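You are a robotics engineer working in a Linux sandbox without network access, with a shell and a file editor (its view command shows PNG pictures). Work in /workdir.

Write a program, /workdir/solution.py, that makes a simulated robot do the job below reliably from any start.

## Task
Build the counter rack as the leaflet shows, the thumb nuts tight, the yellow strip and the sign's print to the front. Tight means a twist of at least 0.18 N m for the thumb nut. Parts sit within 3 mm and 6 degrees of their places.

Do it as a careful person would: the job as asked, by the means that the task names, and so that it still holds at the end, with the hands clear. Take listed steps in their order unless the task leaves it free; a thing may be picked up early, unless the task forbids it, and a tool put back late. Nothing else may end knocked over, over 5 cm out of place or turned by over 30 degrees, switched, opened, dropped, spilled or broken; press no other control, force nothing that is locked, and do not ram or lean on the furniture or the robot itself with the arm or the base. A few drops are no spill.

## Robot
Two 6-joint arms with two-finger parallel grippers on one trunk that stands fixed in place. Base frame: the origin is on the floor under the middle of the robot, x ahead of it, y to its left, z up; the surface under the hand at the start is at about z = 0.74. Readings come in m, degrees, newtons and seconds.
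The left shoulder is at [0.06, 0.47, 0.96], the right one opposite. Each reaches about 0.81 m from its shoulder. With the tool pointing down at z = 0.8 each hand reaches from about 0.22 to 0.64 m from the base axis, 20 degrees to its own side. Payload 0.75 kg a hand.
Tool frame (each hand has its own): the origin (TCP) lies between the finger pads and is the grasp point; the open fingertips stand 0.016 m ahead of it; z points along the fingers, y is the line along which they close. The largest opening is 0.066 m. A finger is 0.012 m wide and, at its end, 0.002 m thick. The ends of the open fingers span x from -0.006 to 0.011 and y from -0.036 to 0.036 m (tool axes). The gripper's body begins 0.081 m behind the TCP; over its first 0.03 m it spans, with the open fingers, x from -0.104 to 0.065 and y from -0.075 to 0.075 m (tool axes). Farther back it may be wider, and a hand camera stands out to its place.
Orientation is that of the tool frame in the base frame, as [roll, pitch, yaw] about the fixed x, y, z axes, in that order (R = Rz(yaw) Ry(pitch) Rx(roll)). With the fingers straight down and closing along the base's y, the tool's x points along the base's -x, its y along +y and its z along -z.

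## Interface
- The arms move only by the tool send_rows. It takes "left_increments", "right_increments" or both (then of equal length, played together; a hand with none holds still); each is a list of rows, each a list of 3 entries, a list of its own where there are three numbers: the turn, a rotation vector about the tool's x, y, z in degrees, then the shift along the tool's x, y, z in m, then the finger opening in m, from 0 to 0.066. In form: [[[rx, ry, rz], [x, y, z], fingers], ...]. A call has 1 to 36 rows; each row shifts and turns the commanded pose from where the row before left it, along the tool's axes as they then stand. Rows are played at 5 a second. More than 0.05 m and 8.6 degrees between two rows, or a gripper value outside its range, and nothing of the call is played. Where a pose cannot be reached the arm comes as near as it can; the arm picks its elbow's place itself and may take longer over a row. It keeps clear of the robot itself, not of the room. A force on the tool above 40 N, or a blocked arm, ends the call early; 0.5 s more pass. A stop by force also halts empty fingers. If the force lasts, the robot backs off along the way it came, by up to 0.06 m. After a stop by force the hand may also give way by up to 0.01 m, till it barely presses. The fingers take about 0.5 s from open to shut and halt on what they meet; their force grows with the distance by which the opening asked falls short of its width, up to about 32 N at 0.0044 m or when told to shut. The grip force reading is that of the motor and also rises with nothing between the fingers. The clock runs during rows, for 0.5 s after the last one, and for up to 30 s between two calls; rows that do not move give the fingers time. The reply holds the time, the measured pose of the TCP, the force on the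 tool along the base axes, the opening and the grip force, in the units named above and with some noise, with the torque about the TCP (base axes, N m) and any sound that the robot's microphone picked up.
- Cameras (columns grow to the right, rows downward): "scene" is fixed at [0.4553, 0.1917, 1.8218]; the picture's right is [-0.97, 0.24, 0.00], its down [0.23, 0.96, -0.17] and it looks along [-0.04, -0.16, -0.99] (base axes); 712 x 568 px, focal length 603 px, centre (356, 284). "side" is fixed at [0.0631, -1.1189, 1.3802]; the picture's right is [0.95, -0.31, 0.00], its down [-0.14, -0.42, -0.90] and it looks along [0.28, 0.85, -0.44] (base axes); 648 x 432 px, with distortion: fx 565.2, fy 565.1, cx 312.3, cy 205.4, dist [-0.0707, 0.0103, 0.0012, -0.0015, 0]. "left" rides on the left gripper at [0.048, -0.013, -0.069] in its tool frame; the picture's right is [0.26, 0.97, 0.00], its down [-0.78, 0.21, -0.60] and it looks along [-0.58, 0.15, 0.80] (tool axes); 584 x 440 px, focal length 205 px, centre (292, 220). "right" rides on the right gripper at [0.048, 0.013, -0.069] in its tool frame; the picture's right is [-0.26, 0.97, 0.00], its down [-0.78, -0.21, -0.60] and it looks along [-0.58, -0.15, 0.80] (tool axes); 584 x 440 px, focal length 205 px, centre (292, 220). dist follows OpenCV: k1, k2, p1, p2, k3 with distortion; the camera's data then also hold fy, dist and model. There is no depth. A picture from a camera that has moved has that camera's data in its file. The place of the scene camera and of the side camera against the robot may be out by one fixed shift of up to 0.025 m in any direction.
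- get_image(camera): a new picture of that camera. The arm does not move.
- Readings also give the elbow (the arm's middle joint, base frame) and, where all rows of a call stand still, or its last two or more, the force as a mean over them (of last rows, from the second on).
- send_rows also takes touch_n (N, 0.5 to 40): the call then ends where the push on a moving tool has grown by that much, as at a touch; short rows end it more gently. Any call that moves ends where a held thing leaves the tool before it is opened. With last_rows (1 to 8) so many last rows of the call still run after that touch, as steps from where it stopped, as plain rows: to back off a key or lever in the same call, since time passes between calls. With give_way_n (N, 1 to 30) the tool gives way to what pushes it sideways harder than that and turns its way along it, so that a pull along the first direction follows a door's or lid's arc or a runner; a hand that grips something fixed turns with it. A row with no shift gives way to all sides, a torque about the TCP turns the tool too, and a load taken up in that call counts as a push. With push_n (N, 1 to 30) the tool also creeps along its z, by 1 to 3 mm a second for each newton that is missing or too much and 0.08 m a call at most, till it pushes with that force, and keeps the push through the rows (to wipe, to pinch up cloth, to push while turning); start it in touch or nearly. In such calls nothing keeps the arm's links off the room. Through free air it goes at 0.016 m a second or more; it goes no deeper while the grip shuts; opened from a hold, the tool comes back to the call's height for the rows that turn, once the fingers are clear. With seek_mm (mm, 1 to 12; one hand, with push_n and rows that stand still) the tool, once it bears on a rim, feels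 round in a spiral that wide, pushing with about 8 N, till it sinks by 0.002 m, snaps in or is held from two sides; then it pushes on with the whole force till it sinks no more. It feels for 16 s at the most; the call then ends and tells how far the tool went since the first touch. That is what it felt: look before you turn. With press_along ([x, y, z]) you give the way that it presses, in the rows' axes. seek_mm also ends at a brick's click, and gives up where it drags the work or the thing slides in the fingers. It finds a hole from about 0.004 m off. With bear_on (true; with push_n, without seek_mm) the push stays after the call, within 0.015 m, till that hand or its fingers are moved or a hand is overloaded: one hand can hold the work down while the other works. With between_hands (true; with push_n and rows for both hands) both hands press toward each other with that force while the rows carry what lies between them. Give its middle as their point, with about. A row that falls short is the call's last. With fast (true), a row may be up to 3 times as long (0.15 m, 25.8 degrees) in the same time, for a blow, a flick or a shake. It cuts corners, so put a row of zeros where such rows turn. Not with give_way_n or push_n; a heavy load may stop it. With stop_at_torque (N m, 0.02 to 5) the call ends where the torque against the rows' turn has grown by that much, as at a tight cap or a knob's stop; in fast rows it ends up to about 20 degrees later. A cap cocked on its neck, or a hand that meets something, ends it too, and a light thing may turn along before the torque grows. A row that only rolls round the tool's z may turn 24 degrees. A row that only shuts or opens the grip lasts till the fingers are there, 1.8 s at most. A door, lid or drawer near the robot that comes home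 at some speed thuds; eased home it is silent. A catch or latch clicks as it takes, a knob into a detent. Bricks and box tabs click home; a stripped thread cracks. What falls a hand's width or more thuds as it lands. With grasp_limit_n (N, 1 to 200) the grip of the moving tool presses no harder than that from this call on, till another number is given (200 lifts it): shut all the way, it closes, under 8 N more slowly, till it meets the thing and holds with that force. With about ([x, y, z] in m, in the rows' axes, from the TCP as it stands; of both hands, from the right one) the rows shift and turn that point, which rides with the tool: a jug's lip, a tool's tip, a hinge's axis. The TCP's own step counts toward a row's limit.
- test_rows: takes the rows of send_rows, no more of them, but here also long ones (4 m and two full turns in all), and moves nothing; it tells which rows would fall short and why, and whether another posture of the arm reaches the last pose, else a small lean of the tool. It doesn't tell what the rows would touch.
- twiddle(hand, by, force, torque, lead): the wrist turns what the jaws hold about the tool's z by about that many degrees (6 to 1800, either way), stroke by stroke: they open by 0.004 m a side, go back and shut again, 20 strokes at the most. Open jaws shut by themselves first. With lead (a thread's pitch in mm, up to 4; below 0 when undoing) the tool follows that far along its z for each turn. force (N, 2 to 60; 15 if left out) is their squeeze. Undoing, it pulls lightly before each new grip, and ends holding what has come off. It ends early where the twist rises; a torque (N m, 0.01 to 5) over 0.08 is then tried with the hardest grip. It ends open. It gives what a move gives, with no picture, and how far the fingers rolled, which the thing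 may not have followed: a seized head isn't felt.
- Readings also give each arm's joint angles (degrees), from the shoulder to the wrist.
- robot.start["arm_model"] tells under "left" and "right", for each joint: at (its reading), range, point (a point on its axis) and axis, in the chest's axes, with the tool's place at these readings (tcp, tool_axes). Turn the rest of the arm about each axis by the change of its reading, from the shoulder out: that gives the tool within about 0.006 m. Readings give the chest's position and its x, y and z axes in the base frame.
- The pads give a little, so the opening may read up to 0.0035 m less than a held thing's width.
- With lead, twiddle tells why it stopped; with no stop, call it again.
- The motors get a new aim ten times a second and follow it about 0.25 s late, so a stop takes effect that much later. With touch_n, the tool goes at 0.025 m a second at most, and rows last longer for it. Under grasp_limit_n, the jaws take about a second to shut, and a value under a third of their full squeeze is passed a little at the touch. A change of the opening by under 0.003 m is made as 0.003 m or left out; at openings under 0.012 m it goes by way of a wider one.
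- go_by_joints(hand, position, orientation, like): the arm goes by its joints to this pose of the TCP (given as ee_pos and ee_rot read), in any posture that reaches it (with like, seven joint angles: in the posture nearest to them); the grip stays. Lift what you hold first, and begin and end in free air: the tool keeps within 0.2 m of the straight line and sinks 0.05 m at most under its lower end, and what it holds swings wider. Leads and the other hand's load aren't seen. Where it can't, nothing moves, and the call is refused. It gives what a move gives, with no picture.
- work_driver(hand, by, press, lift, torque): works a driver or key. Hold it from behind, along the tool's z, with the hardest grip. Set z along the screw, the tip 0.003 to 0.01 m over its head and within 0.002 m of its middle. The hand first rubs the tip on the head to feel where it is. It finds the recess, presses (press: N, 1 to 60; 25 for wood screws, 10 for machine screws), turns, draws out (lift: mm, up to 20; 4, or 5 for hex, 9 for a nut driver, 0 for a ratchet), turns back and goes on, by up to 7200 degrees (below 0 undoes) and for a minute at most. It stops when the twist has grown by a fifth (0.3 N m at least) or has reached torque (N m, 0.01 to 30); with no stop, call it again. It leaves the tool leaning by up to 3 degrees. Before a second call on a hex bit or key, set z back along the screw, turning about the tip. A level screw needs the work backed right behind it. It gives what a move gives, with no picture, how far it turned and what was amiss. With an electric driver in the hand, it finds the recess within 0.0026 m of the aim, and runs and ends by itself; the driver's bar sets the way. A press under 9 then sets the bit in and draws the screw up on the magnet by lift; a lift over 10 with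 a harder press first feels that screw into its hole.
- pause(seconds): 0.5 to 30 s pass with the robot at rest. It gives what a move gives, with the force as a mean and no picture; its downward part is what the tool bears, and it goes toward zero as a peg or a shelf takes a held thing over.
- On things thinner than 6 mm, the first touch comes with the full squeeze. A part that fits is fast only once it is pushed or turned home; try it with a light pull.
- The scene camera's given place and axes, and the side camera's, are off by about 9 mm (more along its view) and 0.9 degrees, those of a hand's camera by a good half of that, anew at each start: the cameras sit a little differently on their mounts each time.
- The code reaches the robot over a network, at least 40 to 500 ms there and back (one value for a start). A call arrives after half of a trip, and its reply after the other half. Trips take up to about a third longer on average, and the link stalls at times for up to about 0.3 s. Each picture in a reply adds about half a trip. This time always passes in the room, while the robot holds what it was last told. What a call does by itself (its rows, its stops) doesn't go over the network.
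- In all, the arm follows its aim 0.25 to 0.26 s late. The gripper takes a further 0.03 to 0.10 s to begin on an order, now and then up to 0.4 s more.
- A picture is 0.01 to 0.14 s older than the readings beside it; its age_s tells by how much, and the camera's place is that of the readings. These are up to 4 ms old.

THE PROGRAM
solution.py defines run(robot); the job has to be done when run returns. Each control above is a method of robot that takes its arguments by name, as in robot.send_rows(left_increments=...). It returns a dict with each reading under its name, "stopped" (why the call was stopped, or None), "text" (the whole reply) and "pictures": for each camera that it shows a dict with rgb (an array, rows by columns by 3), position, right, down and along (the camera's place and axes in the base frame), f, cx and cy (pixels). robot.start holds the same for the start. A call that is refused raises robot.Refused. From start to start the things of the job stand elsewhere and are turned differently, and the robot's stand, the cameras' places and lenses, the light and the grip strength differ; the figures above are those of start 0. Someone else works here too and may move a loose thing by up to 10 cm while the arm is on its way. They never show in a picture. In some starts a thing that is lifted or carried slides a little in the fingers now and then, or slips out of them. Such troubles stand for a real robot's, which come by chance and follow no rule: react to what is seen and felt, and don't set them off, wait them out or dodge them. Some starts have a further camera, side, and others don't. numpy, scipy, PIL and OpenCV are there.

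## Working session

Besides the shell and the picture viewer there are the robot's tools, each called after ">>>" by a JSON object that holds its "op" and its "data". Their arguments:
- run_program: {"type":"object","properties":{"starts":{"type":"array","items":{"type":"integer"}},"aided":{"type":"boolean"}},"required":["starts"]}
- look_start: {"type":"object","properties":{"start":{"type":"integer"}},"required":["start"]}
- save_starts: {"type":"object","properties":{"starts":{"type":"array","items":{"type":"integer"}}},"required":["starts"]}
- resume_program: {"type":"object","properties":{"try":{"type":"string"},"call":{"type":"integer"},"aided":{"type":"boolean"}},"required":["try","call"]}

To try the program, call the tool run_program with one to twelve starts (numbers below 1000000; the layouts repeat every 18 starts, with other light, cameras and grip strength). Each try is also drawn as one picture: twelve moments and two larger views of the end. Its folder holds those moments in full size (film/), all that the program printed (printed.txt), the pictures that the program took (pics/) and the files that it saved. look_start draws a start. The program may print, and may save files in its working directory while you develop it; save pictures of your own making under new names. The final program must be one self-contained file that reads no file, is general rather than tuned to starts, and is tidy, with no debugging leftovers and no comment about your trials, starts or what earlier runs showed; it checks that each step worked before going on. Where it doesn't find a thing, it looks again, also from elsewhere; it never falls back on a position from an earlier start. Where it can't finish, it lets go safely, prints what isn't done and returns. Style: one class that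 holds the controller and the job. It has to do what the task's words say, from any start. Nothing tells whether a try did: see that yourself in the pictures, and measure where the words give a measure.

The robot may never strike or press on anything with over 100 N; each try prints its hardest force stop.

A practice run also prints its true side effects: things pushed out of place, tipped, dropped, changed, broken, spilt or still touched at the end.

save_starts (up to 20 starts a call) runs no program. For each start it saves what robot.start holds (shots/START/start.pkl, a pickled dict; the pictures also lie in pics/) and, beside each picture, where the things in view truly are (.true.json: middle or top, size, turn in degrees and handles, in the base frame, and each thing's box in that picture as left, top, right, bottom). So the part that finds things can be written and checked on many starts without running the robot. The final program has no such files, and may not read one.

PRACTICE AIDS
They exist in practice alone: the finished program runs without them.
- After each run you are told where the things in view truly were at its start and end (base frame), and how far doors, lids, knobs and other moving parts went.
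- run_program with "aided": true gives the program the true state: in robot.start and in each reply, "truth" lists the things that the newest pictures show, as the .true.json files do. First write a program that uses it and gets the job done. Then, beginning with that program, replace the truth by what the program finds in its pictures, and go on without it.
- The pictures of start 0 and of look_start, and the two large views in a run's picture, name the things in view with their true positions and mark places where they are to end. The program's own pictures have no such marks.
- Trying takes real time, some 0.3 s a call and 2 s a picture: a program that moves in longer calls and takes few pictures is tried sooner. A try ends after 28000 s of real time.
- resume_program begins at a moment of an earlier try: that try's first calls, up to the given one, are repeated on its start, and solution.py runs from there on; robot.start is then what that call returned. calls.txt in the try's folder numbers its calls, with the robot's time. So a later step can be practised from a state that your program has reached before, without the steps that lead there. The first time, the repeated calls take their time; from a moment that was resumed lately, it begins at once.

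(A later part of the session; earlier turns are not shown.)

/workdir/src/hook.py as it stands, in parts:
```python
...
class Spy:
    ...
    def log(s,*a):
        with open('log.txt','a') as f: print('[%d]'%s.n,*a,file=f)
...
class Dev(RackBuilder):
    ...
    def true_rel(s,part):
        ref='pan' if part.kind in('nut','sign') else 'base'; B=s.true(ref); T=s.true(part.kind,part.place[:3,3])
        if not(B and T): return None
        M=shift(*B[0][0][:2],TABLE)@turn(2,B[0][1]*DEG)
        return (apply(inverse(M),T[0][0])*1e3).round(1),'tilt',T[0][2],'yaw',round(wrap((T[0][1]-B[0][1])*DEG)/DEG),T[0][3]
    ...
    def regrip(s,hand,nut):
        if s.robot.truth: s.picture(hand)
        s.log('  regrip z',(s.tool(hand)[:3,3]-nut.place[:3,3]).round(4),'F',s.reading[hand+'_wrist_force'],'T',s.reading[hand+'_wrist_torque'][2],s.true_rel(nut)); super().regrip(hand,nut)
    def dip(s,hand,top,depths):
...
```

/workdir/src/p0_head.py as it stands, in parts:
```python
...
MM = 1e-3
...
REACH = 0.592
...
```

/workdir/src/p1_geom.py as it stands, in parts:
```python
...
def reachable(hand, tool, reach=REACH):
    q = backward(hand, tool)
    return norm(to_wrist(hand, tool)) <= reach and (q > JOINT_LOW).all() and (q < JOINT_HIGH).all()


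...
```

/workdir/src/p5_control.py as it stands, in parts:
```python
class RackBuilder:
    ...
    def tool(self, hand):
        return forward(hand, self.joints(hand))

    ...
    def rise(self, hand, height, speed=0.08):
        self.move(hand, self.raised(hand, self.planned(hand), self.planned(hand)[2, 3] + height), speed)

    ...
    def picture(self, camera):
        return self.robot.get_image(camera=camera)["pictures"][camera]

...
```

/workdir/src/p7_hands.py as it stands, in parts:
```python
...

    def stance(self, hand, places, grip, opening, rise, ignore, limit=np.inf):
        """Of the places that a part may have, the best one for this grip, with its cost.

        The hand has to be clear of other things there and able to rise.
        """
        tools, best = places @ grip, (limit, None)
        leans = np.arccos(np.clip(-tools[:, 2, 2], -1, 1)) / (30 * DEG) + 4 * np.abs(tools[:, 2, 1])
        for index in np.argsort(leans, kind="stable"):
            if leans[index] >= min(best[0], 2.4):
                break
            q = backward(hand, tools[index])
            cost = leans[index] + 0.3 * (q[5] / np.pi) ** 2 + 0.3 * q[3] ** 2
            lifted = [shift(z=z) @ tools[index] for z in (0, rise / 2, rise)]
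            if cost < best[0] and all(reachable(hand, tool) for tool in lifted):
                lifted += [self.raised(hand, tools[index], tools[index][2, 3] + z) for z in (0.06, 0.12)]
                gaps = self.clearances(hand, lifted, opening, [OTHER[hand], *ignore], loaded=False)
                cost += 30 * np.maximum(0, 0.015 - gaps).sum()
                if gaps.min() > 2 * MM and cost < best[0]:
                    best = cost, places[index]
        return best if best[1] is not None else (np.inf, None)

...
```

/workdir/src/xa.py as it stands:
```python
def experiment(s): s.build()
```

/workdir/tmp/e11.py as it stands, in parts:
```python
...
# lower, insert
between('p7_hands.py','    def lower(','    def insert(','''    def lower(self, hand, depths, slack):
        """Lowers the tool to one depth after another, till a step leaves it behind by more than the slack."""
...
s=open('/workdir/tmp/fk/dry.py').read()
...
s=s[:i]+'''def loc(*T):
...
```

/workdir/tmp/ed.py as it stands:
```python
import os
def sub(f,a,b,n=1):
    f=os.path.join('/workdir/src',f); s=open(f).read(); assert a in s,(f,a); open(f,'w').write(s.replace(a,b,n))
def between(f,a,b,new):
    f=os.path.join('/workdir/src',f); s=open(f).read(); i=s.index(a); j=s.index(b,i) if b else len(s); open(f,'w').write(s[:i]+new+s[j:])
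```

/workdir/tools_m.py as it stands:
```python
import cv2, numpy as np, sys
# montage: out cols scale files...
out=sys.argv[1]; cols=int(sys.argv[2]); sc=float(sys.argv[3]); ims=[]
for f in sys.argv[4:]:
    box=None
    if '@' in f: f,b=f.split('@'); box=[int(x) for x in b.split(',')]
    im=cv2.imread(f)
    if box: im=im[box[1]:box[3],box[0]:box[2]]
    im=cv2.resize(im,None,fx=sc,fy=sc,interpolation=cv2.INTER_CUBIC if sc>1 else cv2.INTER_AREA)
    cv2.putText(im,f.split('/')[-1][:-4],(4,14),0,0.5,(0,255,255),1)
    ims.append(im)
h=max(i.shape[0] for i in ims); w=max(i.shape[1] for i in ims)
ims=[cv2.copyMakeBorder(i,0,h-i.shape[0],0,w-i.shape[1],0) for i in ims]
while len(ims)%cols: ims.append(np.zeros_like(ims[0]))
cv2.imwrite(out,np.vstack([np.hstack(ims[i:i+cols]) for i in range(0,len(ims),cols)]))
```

```bash
cd /workdir/tmp; grep -n "def reachable" -A12 ../src/p1_geom.py; cat > e12.py <<'EOF'
from ed import *
sub('p7_hands.py','def stance(self, hand, places, grip, opening, rise, ignore, limit=np.inf):','def stance(self, hand, places, grip, opening, rise, ignore, limit=np.inf):')
sub('p7_hands.py','''        The hand has to be clear of other things there and able to rise.
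        """
        tools, best = places @ grip, (limit, None)
''','''        The hand has to be clear of other things there and able to rise, with a margin unless it holds the part.
        """
        tools, best, margin = places @ grip, (limit, None), 0 if self.arms[hand].held else 3 * MM
''')
sub('p7_hands.py','all(reachable(hand, tool) for tool in lifted)','all(reachable(hand, tool, REACH + 3 * MM - margin) for tool in lifted)')
sub('p7_hands.py','if gaps.min() > 2 * MM and cost','if gaps.min() > margin - MM and cost')
sub('hook.py','''        if s.robot.truth: s.picture(hand)
        s.log('  regrip z',(s.tool(hand)[:3,3]-nut.place[:3,3]).round(4),'F',s.reading[hand+'_wrist_force'],'T',s.reading[hand+'_wrist_torque'][2],s.true_rel(nut)); super()''','''        s.log('  regrip z',(s.tool(hand)[:3,3]-nut.place[:3,3]).round(4),'F',s.reading[hand+'_wrist_force'],'T',s.reading[hand+'_wrist_torque'][2]); super()''')
EOF
python3 e12.py; cd /workdir/src; ./mk.sh xa.py; cd ../tmp/fk; python3 dry.py 15 | tail -2
```

```text
94:def reachable(hand, tool, reach=REACH):
95-    q = backward(hand, tool)
96-    return norm(to_wrist(hand, tool)) <= reach and (q > JOINT_LOW).all() and (q < JOINT_HIGH).all()
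97-
98-
99-def jacobian(hand, q, point):
100-    """Motion of a point that rides with the tool, and the tool's turning, per joint angle."""
101-    tool = forward(hand, q)
102-    columns = []
103-    for step in np.eye(6) * 1e-6:
104-        moved = forward(hand, q + step) @ inverse(tool)
105-        columns.append(np.r_[apply(moved, point) - point, to_twist(moved)[3:]] / 1e-6)
106-    return np.array(columns).T
built
The rack is built.
calls 529 t 1186 cpu 16
```

>>> {"op": "run_program", "data": {"starts": [36,19,20,26,27,29,35,21,40,42,43,46], "aided": true}}

```text
start 36: the program ran to its end; ended at 919 s after 369 calls; force stops 1, the hardest at 40 N; side effects: none; picture: runs/033_start36/film.png
truly, at the start (base frame, m): rack base middle [0.438, 0.03, 0.759], turned -90.0 degrees; top pan middle [0.345, 0.331, 0.751], turned 97.0 degrees; rack post middle [0.483, -0.171, 0.819], turned -90.0 degrees; rack post middle [0.483, -0.227, 0.819], turned -90.0 degrees; rack post middle [0.483, -0.283, 0.819], turned -90.0 degrees; rack post middle [0.483, -0.339, 0.819], turned -90.0 degrees; wire guard middle [0.502, 0.315, 0.779], turned -97.0 degrees; price sign middle [0.554, 0.308, 0.787], turned -97.0 degrees; thumb nut middle [0.377, -0.127, 0.757], turned -148.0 degrees; thumb nut middle [0.398, -0.227, 0.765], turned 90.0 degrees; thumb nut middle [0.398, -0.283, 0.765], turned 90.0 degrees; thumb nut middle [0.359, -0.423, 0.755], turned 85.0 degrees; post board middle [0.438, -0.255, 0.752], turned -90.0 degrees; sign board middle [0.526, 0.312, 0.757], turned -97.0 degrees; counter rack leaflet middle [0.748, 0.03, 0.873], turned -90.0 degrees
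truly, at the end (base frame, m): rack base middle [0.4, 0.017, 0.759], turned -95.0 degrees; top pan middle [0.407, 0.614, 0.751], turned -8.0 degrees; rack post middle [0.456, 0.108, 0.825], turned 41.0 degrees; rack post middle [0.36, 0.116, 0.825], turned -109.0 degrees; rack post middle [0.441, -0.081, 0.825], turned -109.0 degrees; rack post middle [0.345, -0.074, 0.825], turned -4.0 degrees; wire guard middle [0.333, 0.022, 0.785], turned -95.0 degrees; price sign middle [0.553, 0.308, 0.787], turned -97.0 degrees; thumb nut middle [0.432, -0.58, 0.755], turned 165.0 degrees; thumb nut middle [0.397, -0.227, 0.765], turned 90.0 degrees; thumb nut middle [0.397, -0.284, 0.765], turned 90.0 degrees; thumb nut middle [0.48, -0.451, 0.755], turned -146.0 degrees; post board middle [0.437, -0.255, 0.752], turned -90.0 degrees; sign board middle [0.525, 0.312, 0.757], turned -97.0 degrees; counter rack leaflet middle [0.748, 0.03, 0.873], turned -90.0 degrees
sorting the nuts: a nut isn't where it was
the guard: stopped in row 7 (left hand): the held thing left the tool; the commanded pose is now the measured one
the top pan: the rack isn't where it was
the top pan: stopped in row 20 (left hand): the force on the tool passed its limit at 40 N (the readings are from after the stop); the commanded pose is now the measured one
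the top pan: stopped in row 7 (left hand): the held thing left the tool; the commanded pose is now the measured one
the top pan: the pan isn't where it was
mpt(*step), self.steps()))
  File "solution.py", line 2180, in <lambda>
    undone = list(dropwhile(lambda step: self.attempt(*step), self.steps()))
                                         ~~~~~~~~~~~~^^^^^^^
  File "solution.py", line 2285, in attempt
    ok=super().attempt(name,wrapped); s.checkpoint(name.replace(' ','')); s.dump(); return ok
  File "solution.py", line 2158, in attempt
    self.recover()
    ~~~~~~~~~~~~^^
  File "solution.py", line 2288, in recover
    if s.faults>s.max_faults: raise KeyboardInterrupt
                              ^^^^^^^^^^^^^^^^^^^^^^^
KeyboardInterrupt

real 1218 cpu 124 calls 369

start 19: the program ran to its end; ended at 1478 s after 662 calls; force stops 0; side effects: none; picture: runs/033_start19/film.png
truly, at the start (base frame, m): rack base middle [0.488, 0.03, 0.759], turned -90.0 degrees; top pan middle [0.409, 0.32, 0.751], turned -104.0 degrees; rack post middle [0.533, -0.171, 0.819], turned -90.0 degrees; rack post middle [0.533, -0.227, 0.819], turned -90.0 degrees; rack post middle [0.533, -0.283, 0.819], turned -90.0 degrees; rack post middle [0.533, -0.339, 0.819], turned -90.0 degrees; wire guard middle [0.558, 0.31, 0.779], turned -90.0 degrees; price sign middle [0.611, 0.31, 0.787], turned -90.0 degrees; thumb nut middle [0.468, -0.172, 0.765], turned -110.0 degrees; thumb nut middle [0.464, -0.222, 0.765], turned 63.0 degrees; thumb nut middle [0.448, -0.283, 0.765], turned 90.0 degrees; thumb nut middle [0.448, -0.339, 0.765], turned 90.0 degrees; post board middle [0.488, -0.255, 0.752], turned -90.0 degrees; sign board middle [0.583,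 0.31, 0.757], turned -90.0 degrees
truly, at the end (base frame, m): rack base middle [0.408, 0.014, 0.759], turned -91.0 degrees; top pan middle [0.407, 0.012, 0.892], turned -90.0 degrees; rack post middle [0.456, 0.109, 0.825], turned 10.0 degrees; rack post middle [0.361, 0.109, 0.825], turned -119.0 degrees; rack post middle [0.454, -0.081, 0.825], turned -107.0 degrees; rack post middle [0.358, -0.081, 0.825], turned -36.0 degrees; wire guard middle [0.34, 0.014, 0.785], turned -91.0 degrees; price sign middle [0.478, 0.012, 0.921], turned -90.0 degrees; thumb nut middle [0.454, -0.081, 0.899], turned 103.0 degrees; thumb nut middle [0.456, 0.109, 0.899], turned 126.0 degrees; thumb nut middle [0.361, 0.109, 0.899], turned 61.0 degrees; thumb nut middle [0.358, -0.081, 0.899], turned 139.0 degrees
The rack is built.
real 2110 cpu 100 calls 662

start 20: the program ran to its end; ended at 1670 s after 927 calls; force stops 1, the hardest at 40 N; side effects: cr pan is still touched; picture: runs/033_start20/film.png
truly, at the start (base frame, m): rack base middle [0.468, 0.025, 0.759], turned 90.0 degrees; top pan middle [0.458, 0.314, 0.751], turned -104.0 degrees; rack post middle [0.582, -0.176, 0.819], turned -90.0 degrees; rack post middle [0.582, -0.232, 0.819], turned -90.0 degrees; rack post middle [0.582, -0.287, 0.819], turned -90.0 degrees; rack post middle [0.581, -0.343, 0.819], turned -90.0 degrees; wire guard middle [0.619, 0.36, 0.779], turned -94.0 degrees; price sign middle [0.672, 0.356, 0.787], turned -94.0 degrees; thumb nut middle [0.515, -0.172, 0.765], turned 161.0 degrees; thumb nut middle [0.497, -0.231, 0.765], turned 90.0 degrees; thumb nut middle [0.504, -0.28, 0.765], turned -108.0 degrees; thumb nut middle [0.503, -0.358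, 0.765], turned -37.0 degrees
truly, at the end (base frame, m): rack base middle [0.409, 0.012, 0.759], turned -89.0 degrees; top pan middle [0.442, 0.632, 1.007], turned -20.0 degrees; rack post middle [0.455, 0.108, 0.825], turned -67.0 degrees; rack post middle [0.359, 0.106, 0.825], turned -105.0 degrees; rack post middle [0.459, -0.083, 0.825], turned 32.0 degrees; rack post middle [0.363, -0.084, 0.825], turned -103.0 degrees; wire guard middle [0.341, 0.011, 0.785], turned -89.0 degrees; price sign middle [0.671, 0.356, 0.787], turned -94.0 degrees; thumb nut middle [0.447, -0.572, 0.755], turned -33.0 degrees; thumb nut middle [0.497, -0.231, 0.765], turned 90.0 degrees; thumb nut middle [0.494, -0.307, 0.765], turned -107.0 degrees; thumb nut middle [0.503, -0.358, 0.765], turned -37.0 degrees; post board middle [0.537, -0.259, 0.752], turned -90.0 degrees; sign board middle [0.643, 0.358, 0.757], turned -94.0 degrees; counter rack leaflet middle [0.848, 0.03, 0.873], turned -90.0 degrees
truly, parts that move: order box front bottom flap turns from 90 (shut) to 0 (open) degrees: 0 at the start, 0 to 0 on the way, 0 at the end
sorting the nuts: a nut isn't where it was
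post 1: the post doesn't go into its place
post 1: the post doesn't go into its place
post 1: the post doesn't go into its place
the top pan: the rack isn't where it was
the top pan: stopped in row 21 (left hand): the force on the tool passed its limit at 40 N (the readings are from after the stop); the commanded pose is now the measured one
mpt(*step), self.steps()))
  File "solution.py", line 2180, in <lambda>
    undone = list(dropwhile(lambda step: self.attempt(*step), self.steps()))
                                         ~~~~~~~~~~~~^^^^^^^
  File "solution.py", line 2285, in attempt
    ok=super().attempt(name,wrapped); s.checkpoint(name.replace(' ','')); s.dump(); return ok
  File "solution.py", line 2158, in attempt
    self.recover()
    ~~~~~~~~~~~~^^
  File "solution.py", line 2288, in recover
    if s.faults>s.max_faults: raise KeyboardInterrupt
                              ^^^^^^^^^^^^^^^^^^^^^^^
KeyboardInterrupt

real 2193 cpu 174 calls 927

start 26: the program ran to its end; ended at 1739 s after 800 calls; force stops 1, the hardest at 40 N; side effects: none; picture: runs/033_start26/film.png
truly, at the start (base frame, m): rack base middle [0.479, 0.029, 0.759], turned 100.0 degrees; top pan middle [0.459, 0.332, 0.751], turned 77.0 degrees; rack post middle [0.583, -0.171, 0.819], turned -90.0 degrees; rack post middle [0.583, -0.227, 0.819], turned -90.0 degrees; rack post middle [0.583, -0.283, 0.819], turned -90.0 degrees; rack post middle [0.583, -0.339, 0.819], turned -90.0 degrees; wire guard middle [0.608, 0.31, 0.779], turned -90.0 degrees; price sign middle [0.661, 0.31, 0.787], turned -90.0 degrees; thumb nut middle [0.498, -0.171, 0.765], turned 90.0 degrees; thumb nut middle [0.498, -0.227, 0.765], turned 90.0 degrees; thumb nut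 middle [0.498, -0.283, 0.765], turned 90.0 degrees; thumb nut middle [0.498, -0.339, 0.765], turned 90.0 degrees
truly, at the end (base frame, m): rack base middle [0.406, 0.008, 0.759], turned -90.0 degrees; top pan middle [0.407, 0.007, 0.892], turned -90.0 degrees; rack post middle [0.455, 0.102, 0.825], turned -34.0 degrees; rack post middle [0.359, 0.102, 0.825], turned -37.0 degrees; rack post middle [0.454, -0.087, 0.825], turned -143.0 degrees; rack post middle [0.357, -0.087, 0.825], turned -69.0 degrees; wire guard middle [0.339, 0.009, 0.785], turned -90.0 degrees; price sign middle [0.479, 0.006, 0.921], turned -90.0 degrees; thumb nut middle [0.454, -0.087, 0.899], turned -73.0 degrees; thumb nut middle [0.455, 0.102, 0.899], turned 33.0 degrees; thumb nut middle [0.359, 0.102, 0.899], turned -60.0 degrees; thumb nut middle [0.357, -0.087, 0.899], turned 162.0 degrees; post board middle [0.538, -0.255, 0.752], turned -90.0 degrees; sign board middle [0.627, 0.31, 0.757], turned -90.0 degrees; counter rack leaflet middle [0.848, 0.03, 0.873], turned -90.0 degrees
sorting the nuts: a nut isn't where it was
the base: stopped in row 5 (right hand): the force on the tool passed its limit at 40 N (the readings are from after the stop); the commanded pose is now the measured one
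the guard: the rack isn't where it was
the guard: the rack isn't where it was
the guard: the rack isn't where it was
the sign: the sign doesn't stand straight in its place
mpt(*step), self.steps()))
  File "solution.py", line 2180, in <lambda>
    undone = list(dropwhile(lambda step: self.attempt(*step), self.steps()))
                                         ~~~~~~~~~~~~^^^^^^^
  File "solution.py", line 2285, in attempt
    ok=super().attempt(name,wrapped); s.checkpoint(name.replace(' ','')); s.dump(); return ok
  File "solution.py", line 2158, in attempt
    self.recover()
    ~~~~~~~~~~~~^^
  File "solution.py", line 2288, in recover
    if s.faults>s.max_faults: raise KeyboardInterrupt
                              ^^^^^^^^^^^^^^^^^^^^^^^
KeyboardInterrupt

real 2453 cpu 146 calls 800

start 27: the program ran to its end; ended at 1911 s after 749 calls; force stops 0; side effects: none; picture: runs/033_start27/film.png
truly, at the start (base frame, m): rack base middle [0.438, 0.13, 0.759], turned -90.0 degrees; top pan middle [0.366, 0.434, 0.751], turned -90.0 degrees; rack post middle [0.48, -0.074, 0.819], turned -94.0 degrees; rack post middle [0.476, -0.13, 0.819], turned -94.0 degrees; rack post middle [0.472, -0.186, 0.819], turned -94.0 degrees; rack post middle [0.469, -0.242, 0.819], turned -94.0 degrees; wire guard middle [0.522, 0.451, 0.779], turned -77.0 degrees; price sign middle [0.574, 0.463, 0.787], turned -77.0 degrees; thumb nut middle [0.395, -0.068, 0.765], turned 86.0 degrees; thumb nut middle [0.391, -0.124, 0.765], turned 86.0 degrees; thumb nut middle [0.388, -0.18, 0.765], turned 86.0 degrees; thumb nut middle [0.372, -0.262, 0.765], turned 53.0 degrees; post board middle [0.429, -0.155, 0.752], turned -94.0 degrees; sign board middle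 [0.547, 0.457, 0.757], turned -77.0 degrees; counter rack leaflet middle [0.748, 0.13, 0.873], turned -90.0 degrees
truly, at the end (base frame, m): rack base middle [0.301, 0.105, 0.759], turned -90.0 degrees; top pan middle [0.302, 0.104, 0.892], turned -90.0 degrees; rack post middle [0.349, 0.199, 0.825], turned -97.0 degrees; rack post middle [0.254, 0.199, 0.825], turned 22.0 degrees; rack post middle [0.349, 0.01, 0.825], turned -91.0 degrees; rack post middle [0.253, 0.01, 0.825], turned -95.0 degrees; wire guard middle [0.233, 0.105, 0.785], turned -90.0 degrees; price sign middle [0.373, 0.103, 0.921], turned -90.0 degrees; thumb nut middle [0.253, 0.01, 0.899], turned -15.0 degrees; thumb nut middle [0.349, 0.199, 0.899], turned -58.0 degrees; thumb nut middle [0.254, 0.199, 0.899], turned -124.0 degrees; thumb nut middle [0.349, 0.01, 0.899], turned 33.0 degrees
nut 3: the right arm fell short on its way
nut 4: the nut isn't where it was
The rack is built.
real 2488 cpu 108 calls 749

start 29: the program ran to its end; ended at 808 s after 393 calls; force stops 0; side effects: none; picture: runs/033_start29/film.png
truly, at the start (base frame, m): rack base middle [0.427, 0.042, 0.759], turned -81.0 degrees; top pan middle [0.43, 0.382, 0.751], turned -90.0 degrees; rack post middle [0.533, -0.171, 0.819], turned -90.0 degrees; rack post middle [0.533, -0.227, 0.819], turned -90.0 degrees; rack post middle [0.533, -0.283, 0.819], turned -90.0 degrees; rack post middle [0.533, -0.339, 0.819], turned -90.0 degrees; wire guard middle [0.569, 0.359, 0.779], turned -86.0 degrees; price sign middle [0.622, 0.363, 0.787], turned -86.0 degrees; thumb nut middle [0.465, -0.094, 0.755], turned -103.0 degrees; thumb nut middle [0.456, -0.203, 0.765], turned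 -153.0 degrees; thumb nut middle [0.446, -0.271, 0.765], turned -99.0 degrees; thumb nut middle [0.45, -0.352, 0.765], turned 78.0 degrees; post board middle [0.488, -0.255, 0.752], turned -90.0 degrees; sign board middle [0.594, 0.361, 0.757], turned -86.0 degrees
truly, at the end (base frame, m): rack base middle [0.402, 0.017, 0.759], turned -89.0 degrees; top pan middle [0.404, 0.018, 0.899], turned -90.0 degrees; rack post middle [0.449, 0.112, 0.825], turned -19.0 degrees; rack post middle [0.352, 0.111, 0.825], turned -28.0 degrees; rack post middle [0.45, -0.078, 0.825], turned -104.0 degrees; rack post middle [0.354, -0.079, 0.825], turned -44.0 degrees; wire guard middle [0.334, 0.015, 0.785], turned -89.0 degrees; price sign middle [0.622, 0.364, 0.787], turned -85.0 degrees; thumb nut middle [0.491, -0.449, 0.755], turned -110.0 degrees; thumb nut middle [0.456, -0.203, 0.765], turned -153.0 degrees; thumb nut middle [0.446, -0.271, 0.765], turned -99.0 degrees; thumb nut middle [0.45, -0.352, 0.765], turned 78.0 degrees
the top pan: there is no grip for the pan
the top pan: the rack isn't where it was
the top pan: stopped in row 7 (left hand): the held thing left the tool; the commanded pose is now the measured one
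the top pan: the pan isn't found
the top pan: the pan isn't found
Not done: the top pan, nut 1, nut 2, nut 3, nut 4, the sign
real 1223 cpu 152 calls 393

start 35: the program ran to its end; ended at 904 s after 337 calls; force stops 0; side effects: none; picture: runs/033_start35/film.png
truly, at the start (base frame, m): rack base middle [0.488, 0.03, 0.759], turned -90.0 degrees; top pan middle [0.416, 0.344, 0.751], turned -88.0 degrees; rack post middle [0.523, -0.179, 0.819], turned -91.0 degrees; rack post middle [0.523, -0.235, 0.819], turned -91.0 degrees; rack post middle [0.522, -0.291, 0.819], turned -91.0 degrees; rack post middle [0.522, -0.347, 0.819], turned -91.0 degrees; wire guard middle [0.581, 0.381, 0.779], turned -111.0 degrees; price sign middle [0.631, 0.361, 0.787], turned -111.0 degrees; thumb nut middle [0.427, -0.185, 0.765], turned -128.0 degrees; thumb nut middle [0.438, -0.234, 0.765], turned 89.0 degrees; thumb nut middle [0.437, -0.29, 0.765], turned 89.0 degrees; thumb nut middle [0.437, -0.346, 0.765], turned 89.0 degrees; post board middle [0.478, -0.262, 0.752], turned -91.0 degrees; sign board middle [0.605, 0.372, 0.757], turned -111.0 degrees
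truly, at the end (base frame, m): rack base middle [0.401, 0.007, 0.759], turned -90.0 degrees; top pan middle [0.4, 0.007, 0.899], turned -92.0 degrees; rack post middle [0.449, 0.102, 0.825], turned 30.0 degrees; rack post middle [0.353, 0.103, 0.825], turned -91.0 degrees; rack post middle [0.449, -0.088, 0.825], turned -59.0 degrees; rack post middle [0.354, -0.088, 0.825], turned -29.0 degrees; wire guard middle [0.334, 0.007, 0.785], turned -90.0 degrees; price sign middle [0.631, 0.362, 0.787], turned -111.0 degrees; thumb nut middle [0.629, -0.317, 0.755], turned 156.0 degrees; thumb nut middle [0.438, -0.234, 0.765], turned 89.0 degrees; thumb nut middle [0.437, -0.29, 0.765], turned 89.0 degrees; thumb nut middle [0.437, -0.346, 0.765], turned 89.0 degrees
the top pan: stopped in row 6 (left hand): the held thing left the tool; the commanded pose is now the measured one
the top pan: the pan isn't found
the top pan: the pan isn't found
the top pan: the pan isn't found
the top pan: the pan isn't found
Not done: the top pan, nut 1, nut 2, nut 3, nut 4, the sign
real 1265 cpu 139 calls 337

start 21: the program ran to its end; ended at 1730 s after 697 calls; force stops 0; side effects: none; picture: runs/033_start21/film.png
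truly, at the start (base frame, m): rack base middle [0.488, 0.03, 0.759], turned -90.0 degrees; top pan middle [0.4, 0.32, 0.751], turned 94.0 degrees; rack post middle [0.526, -0.17, 0.819], turned -92.0 degrees; rack post middle [0.524, -0.226, 0.819], turned -92.0 degrees; rack post middle [0.522, -0.282, 0.819], turned -92.0 degrees; rack post middle [0.52, -0.338, 0.819], turned -92.0 degrees; wire guard middle [0.567, 0.357, 0.779], turned -97.0 degrees; price sign middle [0.619, 0.35, 0.787], turned -97.0 degrees; thumb nut middle [0.423, -0.15, 0.765], turned 180.0 degrees; thumb nut middle [0.439, -0.223, 0.765], turned 88.0 degrees; thumb nut middle [0.437, -0.279, 0.765], turned 88.0 degrees; thumb nut middle [0.435, -0.335, 0.765], turned 88.0 degrees; post board middle [0.478, -0.253, 0.752], turned -92.0 degrees
truly, at the end (base frame, m): rack base middle [0.387, 0.016, 0.759], turned -90.0 degrees; top pan middle [0.388, 0.016, 0.892], turned -90.0 degrees; rack post middle [0.435, 0.111, 0.825], turned 12.0 degrees; rack post middle [0.339, 0.11, 0.825], turned -127.0 degrees; rack post middle [0.435, -0.08, 0.825], turned -78.0 degrees; rack post middle [0.339, -0.079, 0.825], turned -62.0 degrees; wire guard middle [0.319, 0.016, 0.785], turned -90.0 degrees; price sign middle [0.458, 0.017, 0.921], turned -90.0 degrees; thumb nut middle [0.339, -0.079, 0.899], turned -158.0 degrees; thumb nut middle [0.435, 0.111, 0.899], turned 81.0 degrees; thumb nut middle [0.339, 0.11, 0.899], turned -103.0 degrees; thumb nut middle [0.435, -0.08, 0.899], turned 93.0 degrees
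The rack is built.
real 2390 cpu 111 calls 697

start 40: the program ran to its end; ended at 323 s after 130 calls; force stops 0; side effects: none; picture: runs/033_start40/film.png
truly, at the start (base frame, m): rack base middle [0.355, 0.111, 0.759], turned -88.0 degrees; top pan middle [0.331, 0.383, 0.751], turned -93.0 degrees; rack post middle [0.433, -0.121, 0.819], turned -90.0 degrees; rack post middle [0.433, -0.177, 0.819], turned -90.0 degrees; rack post middle [0.433, -0.233, 0.819], turned -90.0 degrees; rack post middle [0.433, -0.289, 0.819], turned -90.0 degrees; wire guard middle [0.488, 0.435, 0.779], turned -100.0 degrees; price sign middle [0.54, 0.425, 0.787], turned -100.0 degrees; thumb nut middle [0.357, -0.111, 0.765], turned 81.0 degrees; thumb nut middle [0.365, -0.184, 0.765], turned 111.0 degrees; thumb nut middle [0.348, -0.233, 0.765], turned 90.0 degrees; thumb nut middle [0.348, -0.289, 0.765], turned 90.0 degrees; post board middle [0.388, -0.205, 0.752], turned -90.0 degrees; sign board middle [0.512, 0.43, 0.757], turned -100.0 degrees; counter rack leaflet middle [0.698, 0.08, 0.873], turned -90.0 degrees
truly, at the end (base frame, m): rack base middle [0.321, 0.081, 0.759], turned -89.0 degrees; top pan middle [0.331, 0.383, 0.751], turned -93.0 degrees; rack post middle [0.433, -0.121, 0.819], turned -90.0 degrees; rack post middle [0.433, -0.177, 0.819], turned -90.0 degrees; rack post middle [0.433, -0.233, 0.819], turned -90.0 degrees; rack post middle [0.433, -0.289, 0.819], turned -90.0 degrees; wire guard middle [0.488, 0.435, 0.779], turned -100.0 degrees; price sign middle [0.54, 0.425, 0.787], turned -100.0 degrees; thumb nut middle [0.539, -0.316, 0.755], turned -69.0 degrees; thumb nut middle [0.365, -0.184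, 0.765], turned 111.0 degrees; thumb nut middle [0.348, -0.233, 0.765], turned 90.0 degrees; thumb nut middle [0.348, -0.289, 0.765], turned 90.0 degrees; sign board middle [0.512, 0.43, 0.757], turned -100.0 degrees
the guard: the guard isn't where it was
the guard: the guard isn't where it was
the guard: the guard isn't where it was
the guard: the guard isn't where it was
the guard: the guard isn't where it was
Not done: the guard, post 1, post 2, post 3, post 4, the top pan, nut 1, nut 2, nut 3, nut 4, the sign
real 433 cpu 62 calls 130

start 42: the program ran to its end; ended at 481 s after 192 calls; force stops 0; side effects: none; picture: runs/033_start42/film.png
truly, at the start (base frame, m): rack base middle [0.404, 0.092, 0.759], turned -91.0 degrees; top pan middle [0.359, 0.409, 0.751], turned -79.0 degrees; rack post middle [0.472, -0.122, 0.819], turned -87.0 degrees; rack post middle [0.476, -0.177, 0.819], turned -87.0 degrees; rack post middle [0.479, -0.233, 0.819], turned -87.0 degrees; rack post middle [0.482, -0.289, 0.819], turned -87.0 degrees; wire guard middle [0.522, 0.411, 0.779], turned -87.0 degrees; price sign middle [0.575, 0.414, 0.787], turned -87.0 degrees; thumb nut middle [0.388, -0.126, 0.765], turned 93.0 degrees; thumb nut middle [0.391, -0.182, 0.765], turned 93.0 degrees; thumb nut middle [0.394, -0.238, 0.765], turned 93.0 degrees; thumb nut middle [0.417, -0.31, 0.765], turned -112.0 degrees; post board middle [0.432, -0.208, 0.752], turned -87.0 degrees; sign board middle [0.547, 0.413, 0.757], turned -87.0 degrees; counter rack leaflet middle [0.748, 0.08, 0.873], turned -90.0 degrees
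truly, at the end (base frame, m): rack base middle [0.343, 0.056, 0.759], turned -89.0 degrees; top pan middle [0.359, 0.409, 0.751], turned -79.0 degrees; rack post middle [0.472, -0.122, 0.819], turned -87.0 degrees; rack post middle [0.476, -0.177, 0.819], turned -87.0 degrees; rack post middle [0.479, -0.233, 0.819], turned -87.0 degrees; rack post middle [0.482, -0.289, 0.819], turned -87.0 degrees; wire guard middle [0.521, 0.199, 0.769], turned -30.0 degrees; price sign middle [0.576, 0.414, 0.787], turned -87.0 degrees; thumb nut middle [0.615, -0.317, 0.755], turned -72.0 degrees; thumb nut middle [0.391, -0.182, 0.765], turned 93.0 degrees; thumb nut middle [0.394, -0.238, 0.765], turned 93.0 degrees; thumb nut middle [0.417, -0.31, 0.765], turned -112.0 degrees
the guard: the rack isn't where it was
the guard: the rack isn't where it was
the guard: the rack isn't where it was
the guard: the rack isn't where it was
the guard: the rack isn't where it was
Not done: the guard, post 1, post 2, post 3, post 4, the top pan, nut 1, nut 2, nut 3, nut 4, the sign
real 697 cpu 62 calls 192

start 43: the program ran to its end; ended at 1524 s after 696 calls; force stops 0; side effects: none; picture: runs/033_start43/film.png
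truly, at the start (base frame, m): rack base middle [0.488, 0.08, 0.759], turned -90.0 degrees; top pan middle [0.391, 0.353, 0.751], turned -89.0 degrees; rack post middle [0.52, -0.119, 0.819], turned -87.0 degrees; rack post middle [0.523, -0.175, 0.819], turned -87.0 degrees; rack post middle [0.526, -0.23, 0.819], turned -87.0 degrees; rack post middle [0.528, -0.286, 0.819], turned -87.0 degrees; wire guard middle [0.587, 0.402, 0.779], turned -75.0 degrees; price sign middle [0.638, 0.416, 0.787], turned -75.0 degrees; thumb nut middle [0.435, -0.123, 0.765], turned 93.0 degrees; thumb nut middle [0.438, -0.179, 0.765], turned 93.0 degrees; thumb nut middle [0.457, -0.237, 0.765], turned 117.0 degrees; thumb nut middle [0.444, -0.291, 0.765], turned 93.0 degrees; post board middle [0.479, -0.205, 0.752], turned -87.0 degrees; sign board middle [0.611, 0.409, 0.757], turned -75.0 degrees
truly, at the end (base frame, m): rack base middle [0.363, 0.054, 0.759], turned -90.0 degrees; top pan middle [0.364, 0.054, 0.892], turned -90.0 degrees; rack post middle [0.411, 0.149, 0.825], turned -5.0 degrees; rack post middle [0.316, 0.149, 0.825], turned -59.0 degrees; rack post middle [0.411, -0.041, 0.825], turned -101.0 degrees; rack post middle [0.313, -0.04, 0.825], turned -40.0 degrees; wire guard middle [0.295, 0.054, 0.785], turned -91.0 degrees; price sign middle [0.434, 0.054, 0.921], turned -90.0 degrees; thumb nut middle [0.411, -0.041, 0.899], turned -56.0 degrees; thumb nut middle [0.411, 0.149, 0.899], turned -9.0 degrees; thumb nut middle [0.317, 0.149, 0.899], turned -39.0 degrees; thumb nut middle [0.313, -0.04, 0.899], turned 147.0 degrees
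the top pan: the rack isn't where it was
The rack is built.
real 2100 cpu 100 calls 696

start 46: the program ran to its end; ended at 1069 s after 493 calls; force stops 0; side effects: none; picture: runs/033_start46/film.png
truly, at the start (base frame, m): rack base middle [0.538, 0.08, 0.759], turned -90.0 degrees; top pan middle [0.454, 0.426, 0.751], turned -85.0 degrees; rack post middle [0.583, -0.121, 0.819], turned -90.0 degrees; rack post middle [0.583, -0.177, 0.819], turned -90.0 degrees; rack post middle [0.583, -0.233, 0.819], turned -90.0 degrees; rack post middle [0.583, -0.289, 0.819], turned -90.0 degrees; wire guard middle [0.605, 0.385, 0.779], turned -91.0 degrees; price sign middle [0.658, 0.384, 0.787], turned -91.0 degrees; thumb nut middle [0.509, -0.125, 0.765], turned -80.0 degrees; thumb nut middle [0.498, -0.177, 0.765], turned 90.0 degrees; thumb nut middle [0.498, -0.233, 0.765], turned 90.0 degrees; thumb nut middle [0.498, -0.289, 0.765], turned 90.0 degrees; sign board middle [0.63, 0.384, 0.757], turned -91.0 degrees
truly, at the end (base frame, m): rack base middle [0.403, 0.046, 0.759], turned -90.0 degrees; top pan middle [0.451, 0.068, 0.844], turned -101.0 degrees; rack post middle [0.453, 0.145, 0.825], turned -9.0 degrees; rack post middle [0.356, 0.141, 0.825], turned -16.0 degrees; rack post middle [0.451, -0.049, 0.825], turned -63.0 degrees; rack post middle [0.355, -0.048, 0.825], turned -10.0 degrees; wire guard middle [0.335, 0.046, 0.785], turned -91.0 degrees; price sign middle [0.658, 0.384, 0.787], turned -91.0 degrees; thumb nut middle [0.427, -0.387, 0.755], turned 115.0 degrees; thumb nut middle [0.498, -0.177, 0.765], turned 90.0 degrees; thumb nut middle [0.498, -0.233, 0.765], turned 90.0 degrees; thumb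 nut middle [0.498, -0.289, 0.765], turned 90.0 degrees
the guard: the rack isn't where it was
the top pan: the rack isn't where it was
the top pan: stopped in row 5 (left hand): the held thing left the tool; the commanded pose is now the measured one
the top pan: the pan isn't found
the top pan: the pan isn't found
the top pan: the pan isn't found
Not done: the top pan, nut 1, nut 2, nut 3, nut 4, the sign
real 1387 cpu 161 calls 493
```

```bash
cd /workdir/runs; for s in 42 26 46 43 36 20 29; do echo "--- $s"; grep -B4 -E "FAULT the rack isn't" 033_start$s/log.txt | grep -v -E "SURVEY|^--" | cut -c1-170 | head -12; done
```

```text
--- 42
[109] miss guard [ 0.  -0.3 24.8 -0.1 -0.1 -0. ] TRUE (array([ -0.2, -68. ,  69. ]), 'tilt', 1, 'yaw', 0, [0.78, 0.838])
[113] LOWER 4 of 4 24.3 F [1.9, -3.1, 13.6]
[114]   fit ['left'] base 55 0.89 strain 0.5 [ 0.1  0.1  0.3  0.1 -0.  -0.1] sd [0.5 0.4 0.8]
[115]   fit ['right'] base 88 0.43 strain 0.9 [-0.2 -0.4 -0.1 -0.2  0.1 -0. ] sd [0.4 0.8 0.4]
[115] FAULT the rack isn't where it was ['fit_guard', 'mount', 'insert', 'measure', 'watch']
[125]   fit ['right'] base 138 0.48 strain 1.0 [-0.1  2.2  1.   0.9  0.2 -0.2] sd [0.5 1.  0.5]
[125] WATCHER True [-0.1978 -0.0027  0.1273] 56
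[127]   fit ['left'] base 111 0.89 strain 0.5 [-0.   0.1  0.2  0.2  0.  -0.1] sd [0.2 0.2 0.4]
[128]   fit ['right'] base 113 0.45 strain 0.8 [ 0.6 -0.4  0.2 -0.1  0.  -0. ] sd [0.4 0.8 0.4]
[128] FAULT the rack isn't where it was ['fit_guard', 'mount', 'insert', 'measure', 'watch']
[146] miss guard [ 0.7  0.2 26.4 -0.2  0.5  0.2] TRUE (array([ -0.2, -68. ,  71. ]), 'tilt', 1, 'yaw', 0, [0.781, 0.841])
[150] LOWER 4 of 4 26.1 F [-0.8, 0.6, 6.4]
--- 26
[155] settle left True 0 [-0.2 -0.4 -0.7] -> [-0.2 -0.4 -0.7] [-0.1 -0.3 -0. ]
[159]   fit ['left'] guard 46 0.84 strain 1.8 [ 3.4  0.2  0.2 -0.2 -0.4  0.3] sd [0.3 0.5 0.9]
[159]   held [-2.4  0.5 -1.2  0.5 -0.5 -0.3] open 0.0051 [([0.608, 0.309, 0.823], -90.0, 2, [0.794, 0.852])]
[161]   fit ['right'] base 127 0.35 strain 3.8 [ 8.1 -9.6 -3.4  2.  -0.8 -0.5] sd [0.3 0.9 0.5]
[161] FAULT the rack isn't where it was ['fit_guard', 'mount', 'post_watcher', 'post_watcher']
[171]   fit ['right'] base 99 0.28 strain 3.5 [  5.5 -15.9  -0.9   1.1  -1.7  -1. ] sd [0.3 0.8 0.4]
[171] FAULT the rack isn't where it was ['fit_guard', 'mount', 'post_watcher', 'post_watcher']
[179]   fit ['right'] base 137 0.38 strain 4.6 [  6.8 -11.5  -2.3   2.6  -1.6  -2. ] sd [0.3 0.8 0.4]
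[179] FAULT the rack isn't where it was ['fit_guard', 'mount', 'post_watcher', 'post_watcher']
--- 46
[122] settle left True 1 [-0.4 -0.1 -2.1] -> [-0.7  0.1 -0.1] [ 0.1 -0.1  0.1]
[126]   fit ['left'] guard 54 0.86 strain 0.6 [-0.1  0.4 -0.1  0.4  0.3  0.2] sd [0.2 0.4 0.9]
[126]   held [-0.6  0.1 -0.4 -0.3  0.3 -0.2] open 0.0051 [([0.605, 0.385, 0.823], -91.0, 0, [0.794, 0.853])]
[128]   fit ['right'] base 153 0.43 strain 4.0 [ -9.  -16.7   7.    2.2   0.3  -0.6] sd [0.3 0.8 0.5]
[128] FAULT the rack isn't where it was ['fit_guard', 'mount', 'post_watcher', 'post_watcher']
[443]   fit ['right'] base+ 384 0.69 strain 1.2 [ 0.3 -8.6 -3.3 -0.7  0.1  1. ] sd [0.2 0.2 0.2]
[443] WATCHER True [-0.0145 -0.258   0.0597] 72
[445]   fit ['left'] base+ 100 0.78 strain 1.1 [ 1.9 -2.2  0.1  0.1 -0.3  0.3] sd [0.3 0.5 1. ]
[446]   fit ['right'] base+ 127 0.26 strain 1.7 [ 1.1 -0.2  0.7 -0.1 -0.3  0.1] sd [0.5 0.3 0.5]
[446] FAULT the rack isn't where it was ['fit_pan', 'mount', 'insert', 'measure', 'watch']
--- 43
[261] miss pan [-0.2 -0.1 16.3 -0.   0.5 -0. ] TRUE (array([  0.,   0., 170.]), 'tilt', 0, 'yaw', -1, [0.898, 0.922])
[265] LOWER 4 of 4 18.1 F [1.8, -2.8, 6.5]
[266]   fit ['left'] base+ 34 0.87 strain 0.2 [ 0.3 -0.1 -0.  -0.  -0.  -0. ] sd [0.7 0.6 2.1]
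[267]   fit ['right'] base+ 115 0.39 strain 0.9 [ 0.2 -0.1 -0.1 -0.2 -0.1  0.2] sd [0.4 0.3 0.6]
[267] FAULT the rack isn't where it was ['fit_pan', 'mount', 'insert', 'measure', 'watch']
--- 36
[344] miss pan [ 0.1  0.4 18.9 -0.1  0.1 -0.1] TRUE (array([ -1.1,   0.9, 171. ]), 'tilt', 0, 'yaw', 0, [0.899, 0.923])
[348] LOWER 4 of 4 19.1 F [0.9, -1.5, 1.1]
[349]   fit ['left'] base+ 38 0.88 strain 0.4 [-0.4  0.3 -0.1  0.1  0.   0.1] sd [0.5 0.5 2.1]
[350]   fit ['right'] base+ 105 0.39 strain 0.6 [0.1 0.  0.2 0.1 0.1 0. ] sd [0.4 0.4 0.9]
[350] FAULT the rack isn't where it was ['fit_pan', 'mount', 'insert', 'measure', 'watch']
--- 20
[916] miss pan [ 0.2  0.9 15.7 -0.2  0.  -0.1] TRUE (array([  0.,  -0., 168.]), 'tilt', 0, 'yaw', 0, [0.896, 0.919])
[920] LOWER 4 of 4 17.9 F [2.1, -5.7, 2.0]
[921]   fit ['left'] base+ 46 0.96 strain 0.8 [ 0.2 -0.4  0.6 -0.2  0.  -0.1] sd [0.5 0.6 2. ]
[922]   fit ['right'] base+ 140 0.43 strain 0.8 [ 0.4  0.3  0.8 -0.  -0.1 -0.1] sd [0.5 0.4 1. ]
[922] FAULT the rack isn't where it was ['fit_pan', 'mount', 'insert', 'measure', 'watch']
--- 29
[356]   fit ['left', 'right'] pan 376 0.71 strain 1.9 [ 5.5 -2.5 -9.7 -8.1  0.1  0.2] sd [2.8 0.3 0.4]
[356] miss pan [-7.1  0.8 -3.2 -0.7  0.1 -0.2] TRUE (array([  0.9,  -4. , 152. ]), 'tilt', 0, 'yaw', -1, [0.881, 0.903])
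[358]   fit ['left'] base+ 61 0.87 strain 0.6 [-0.2  0.5  1.2  0.1 -0.1 -0. ] sd [0.4 0.5 1.2]
[359]   fit ['right'] base+ 184 0.42 strain 1.6 [ 0.7  0.1 -0.2 -0.3  0.  -0.1] sd [0.5 0.2 0.4]
[359] FAULT the rack isn't where it was ['fit_pan', 'mount', 'insert', 'measure', 'watch']
```

```bash
cd /workdir/runs; python3 ../tools_m.py ../tmp/a.png 3 0.55 033_start42/v115_base.jpg 033_start26/v161_base.jpg 033_start46/v128_base.jpg 033_start46/v446_base+.jpg 033_start43/v267_base+.jpg 033_start36/v350_base+.jpg || ls /workdir/tmp/tools_m.py
```

```text
(no output)
```

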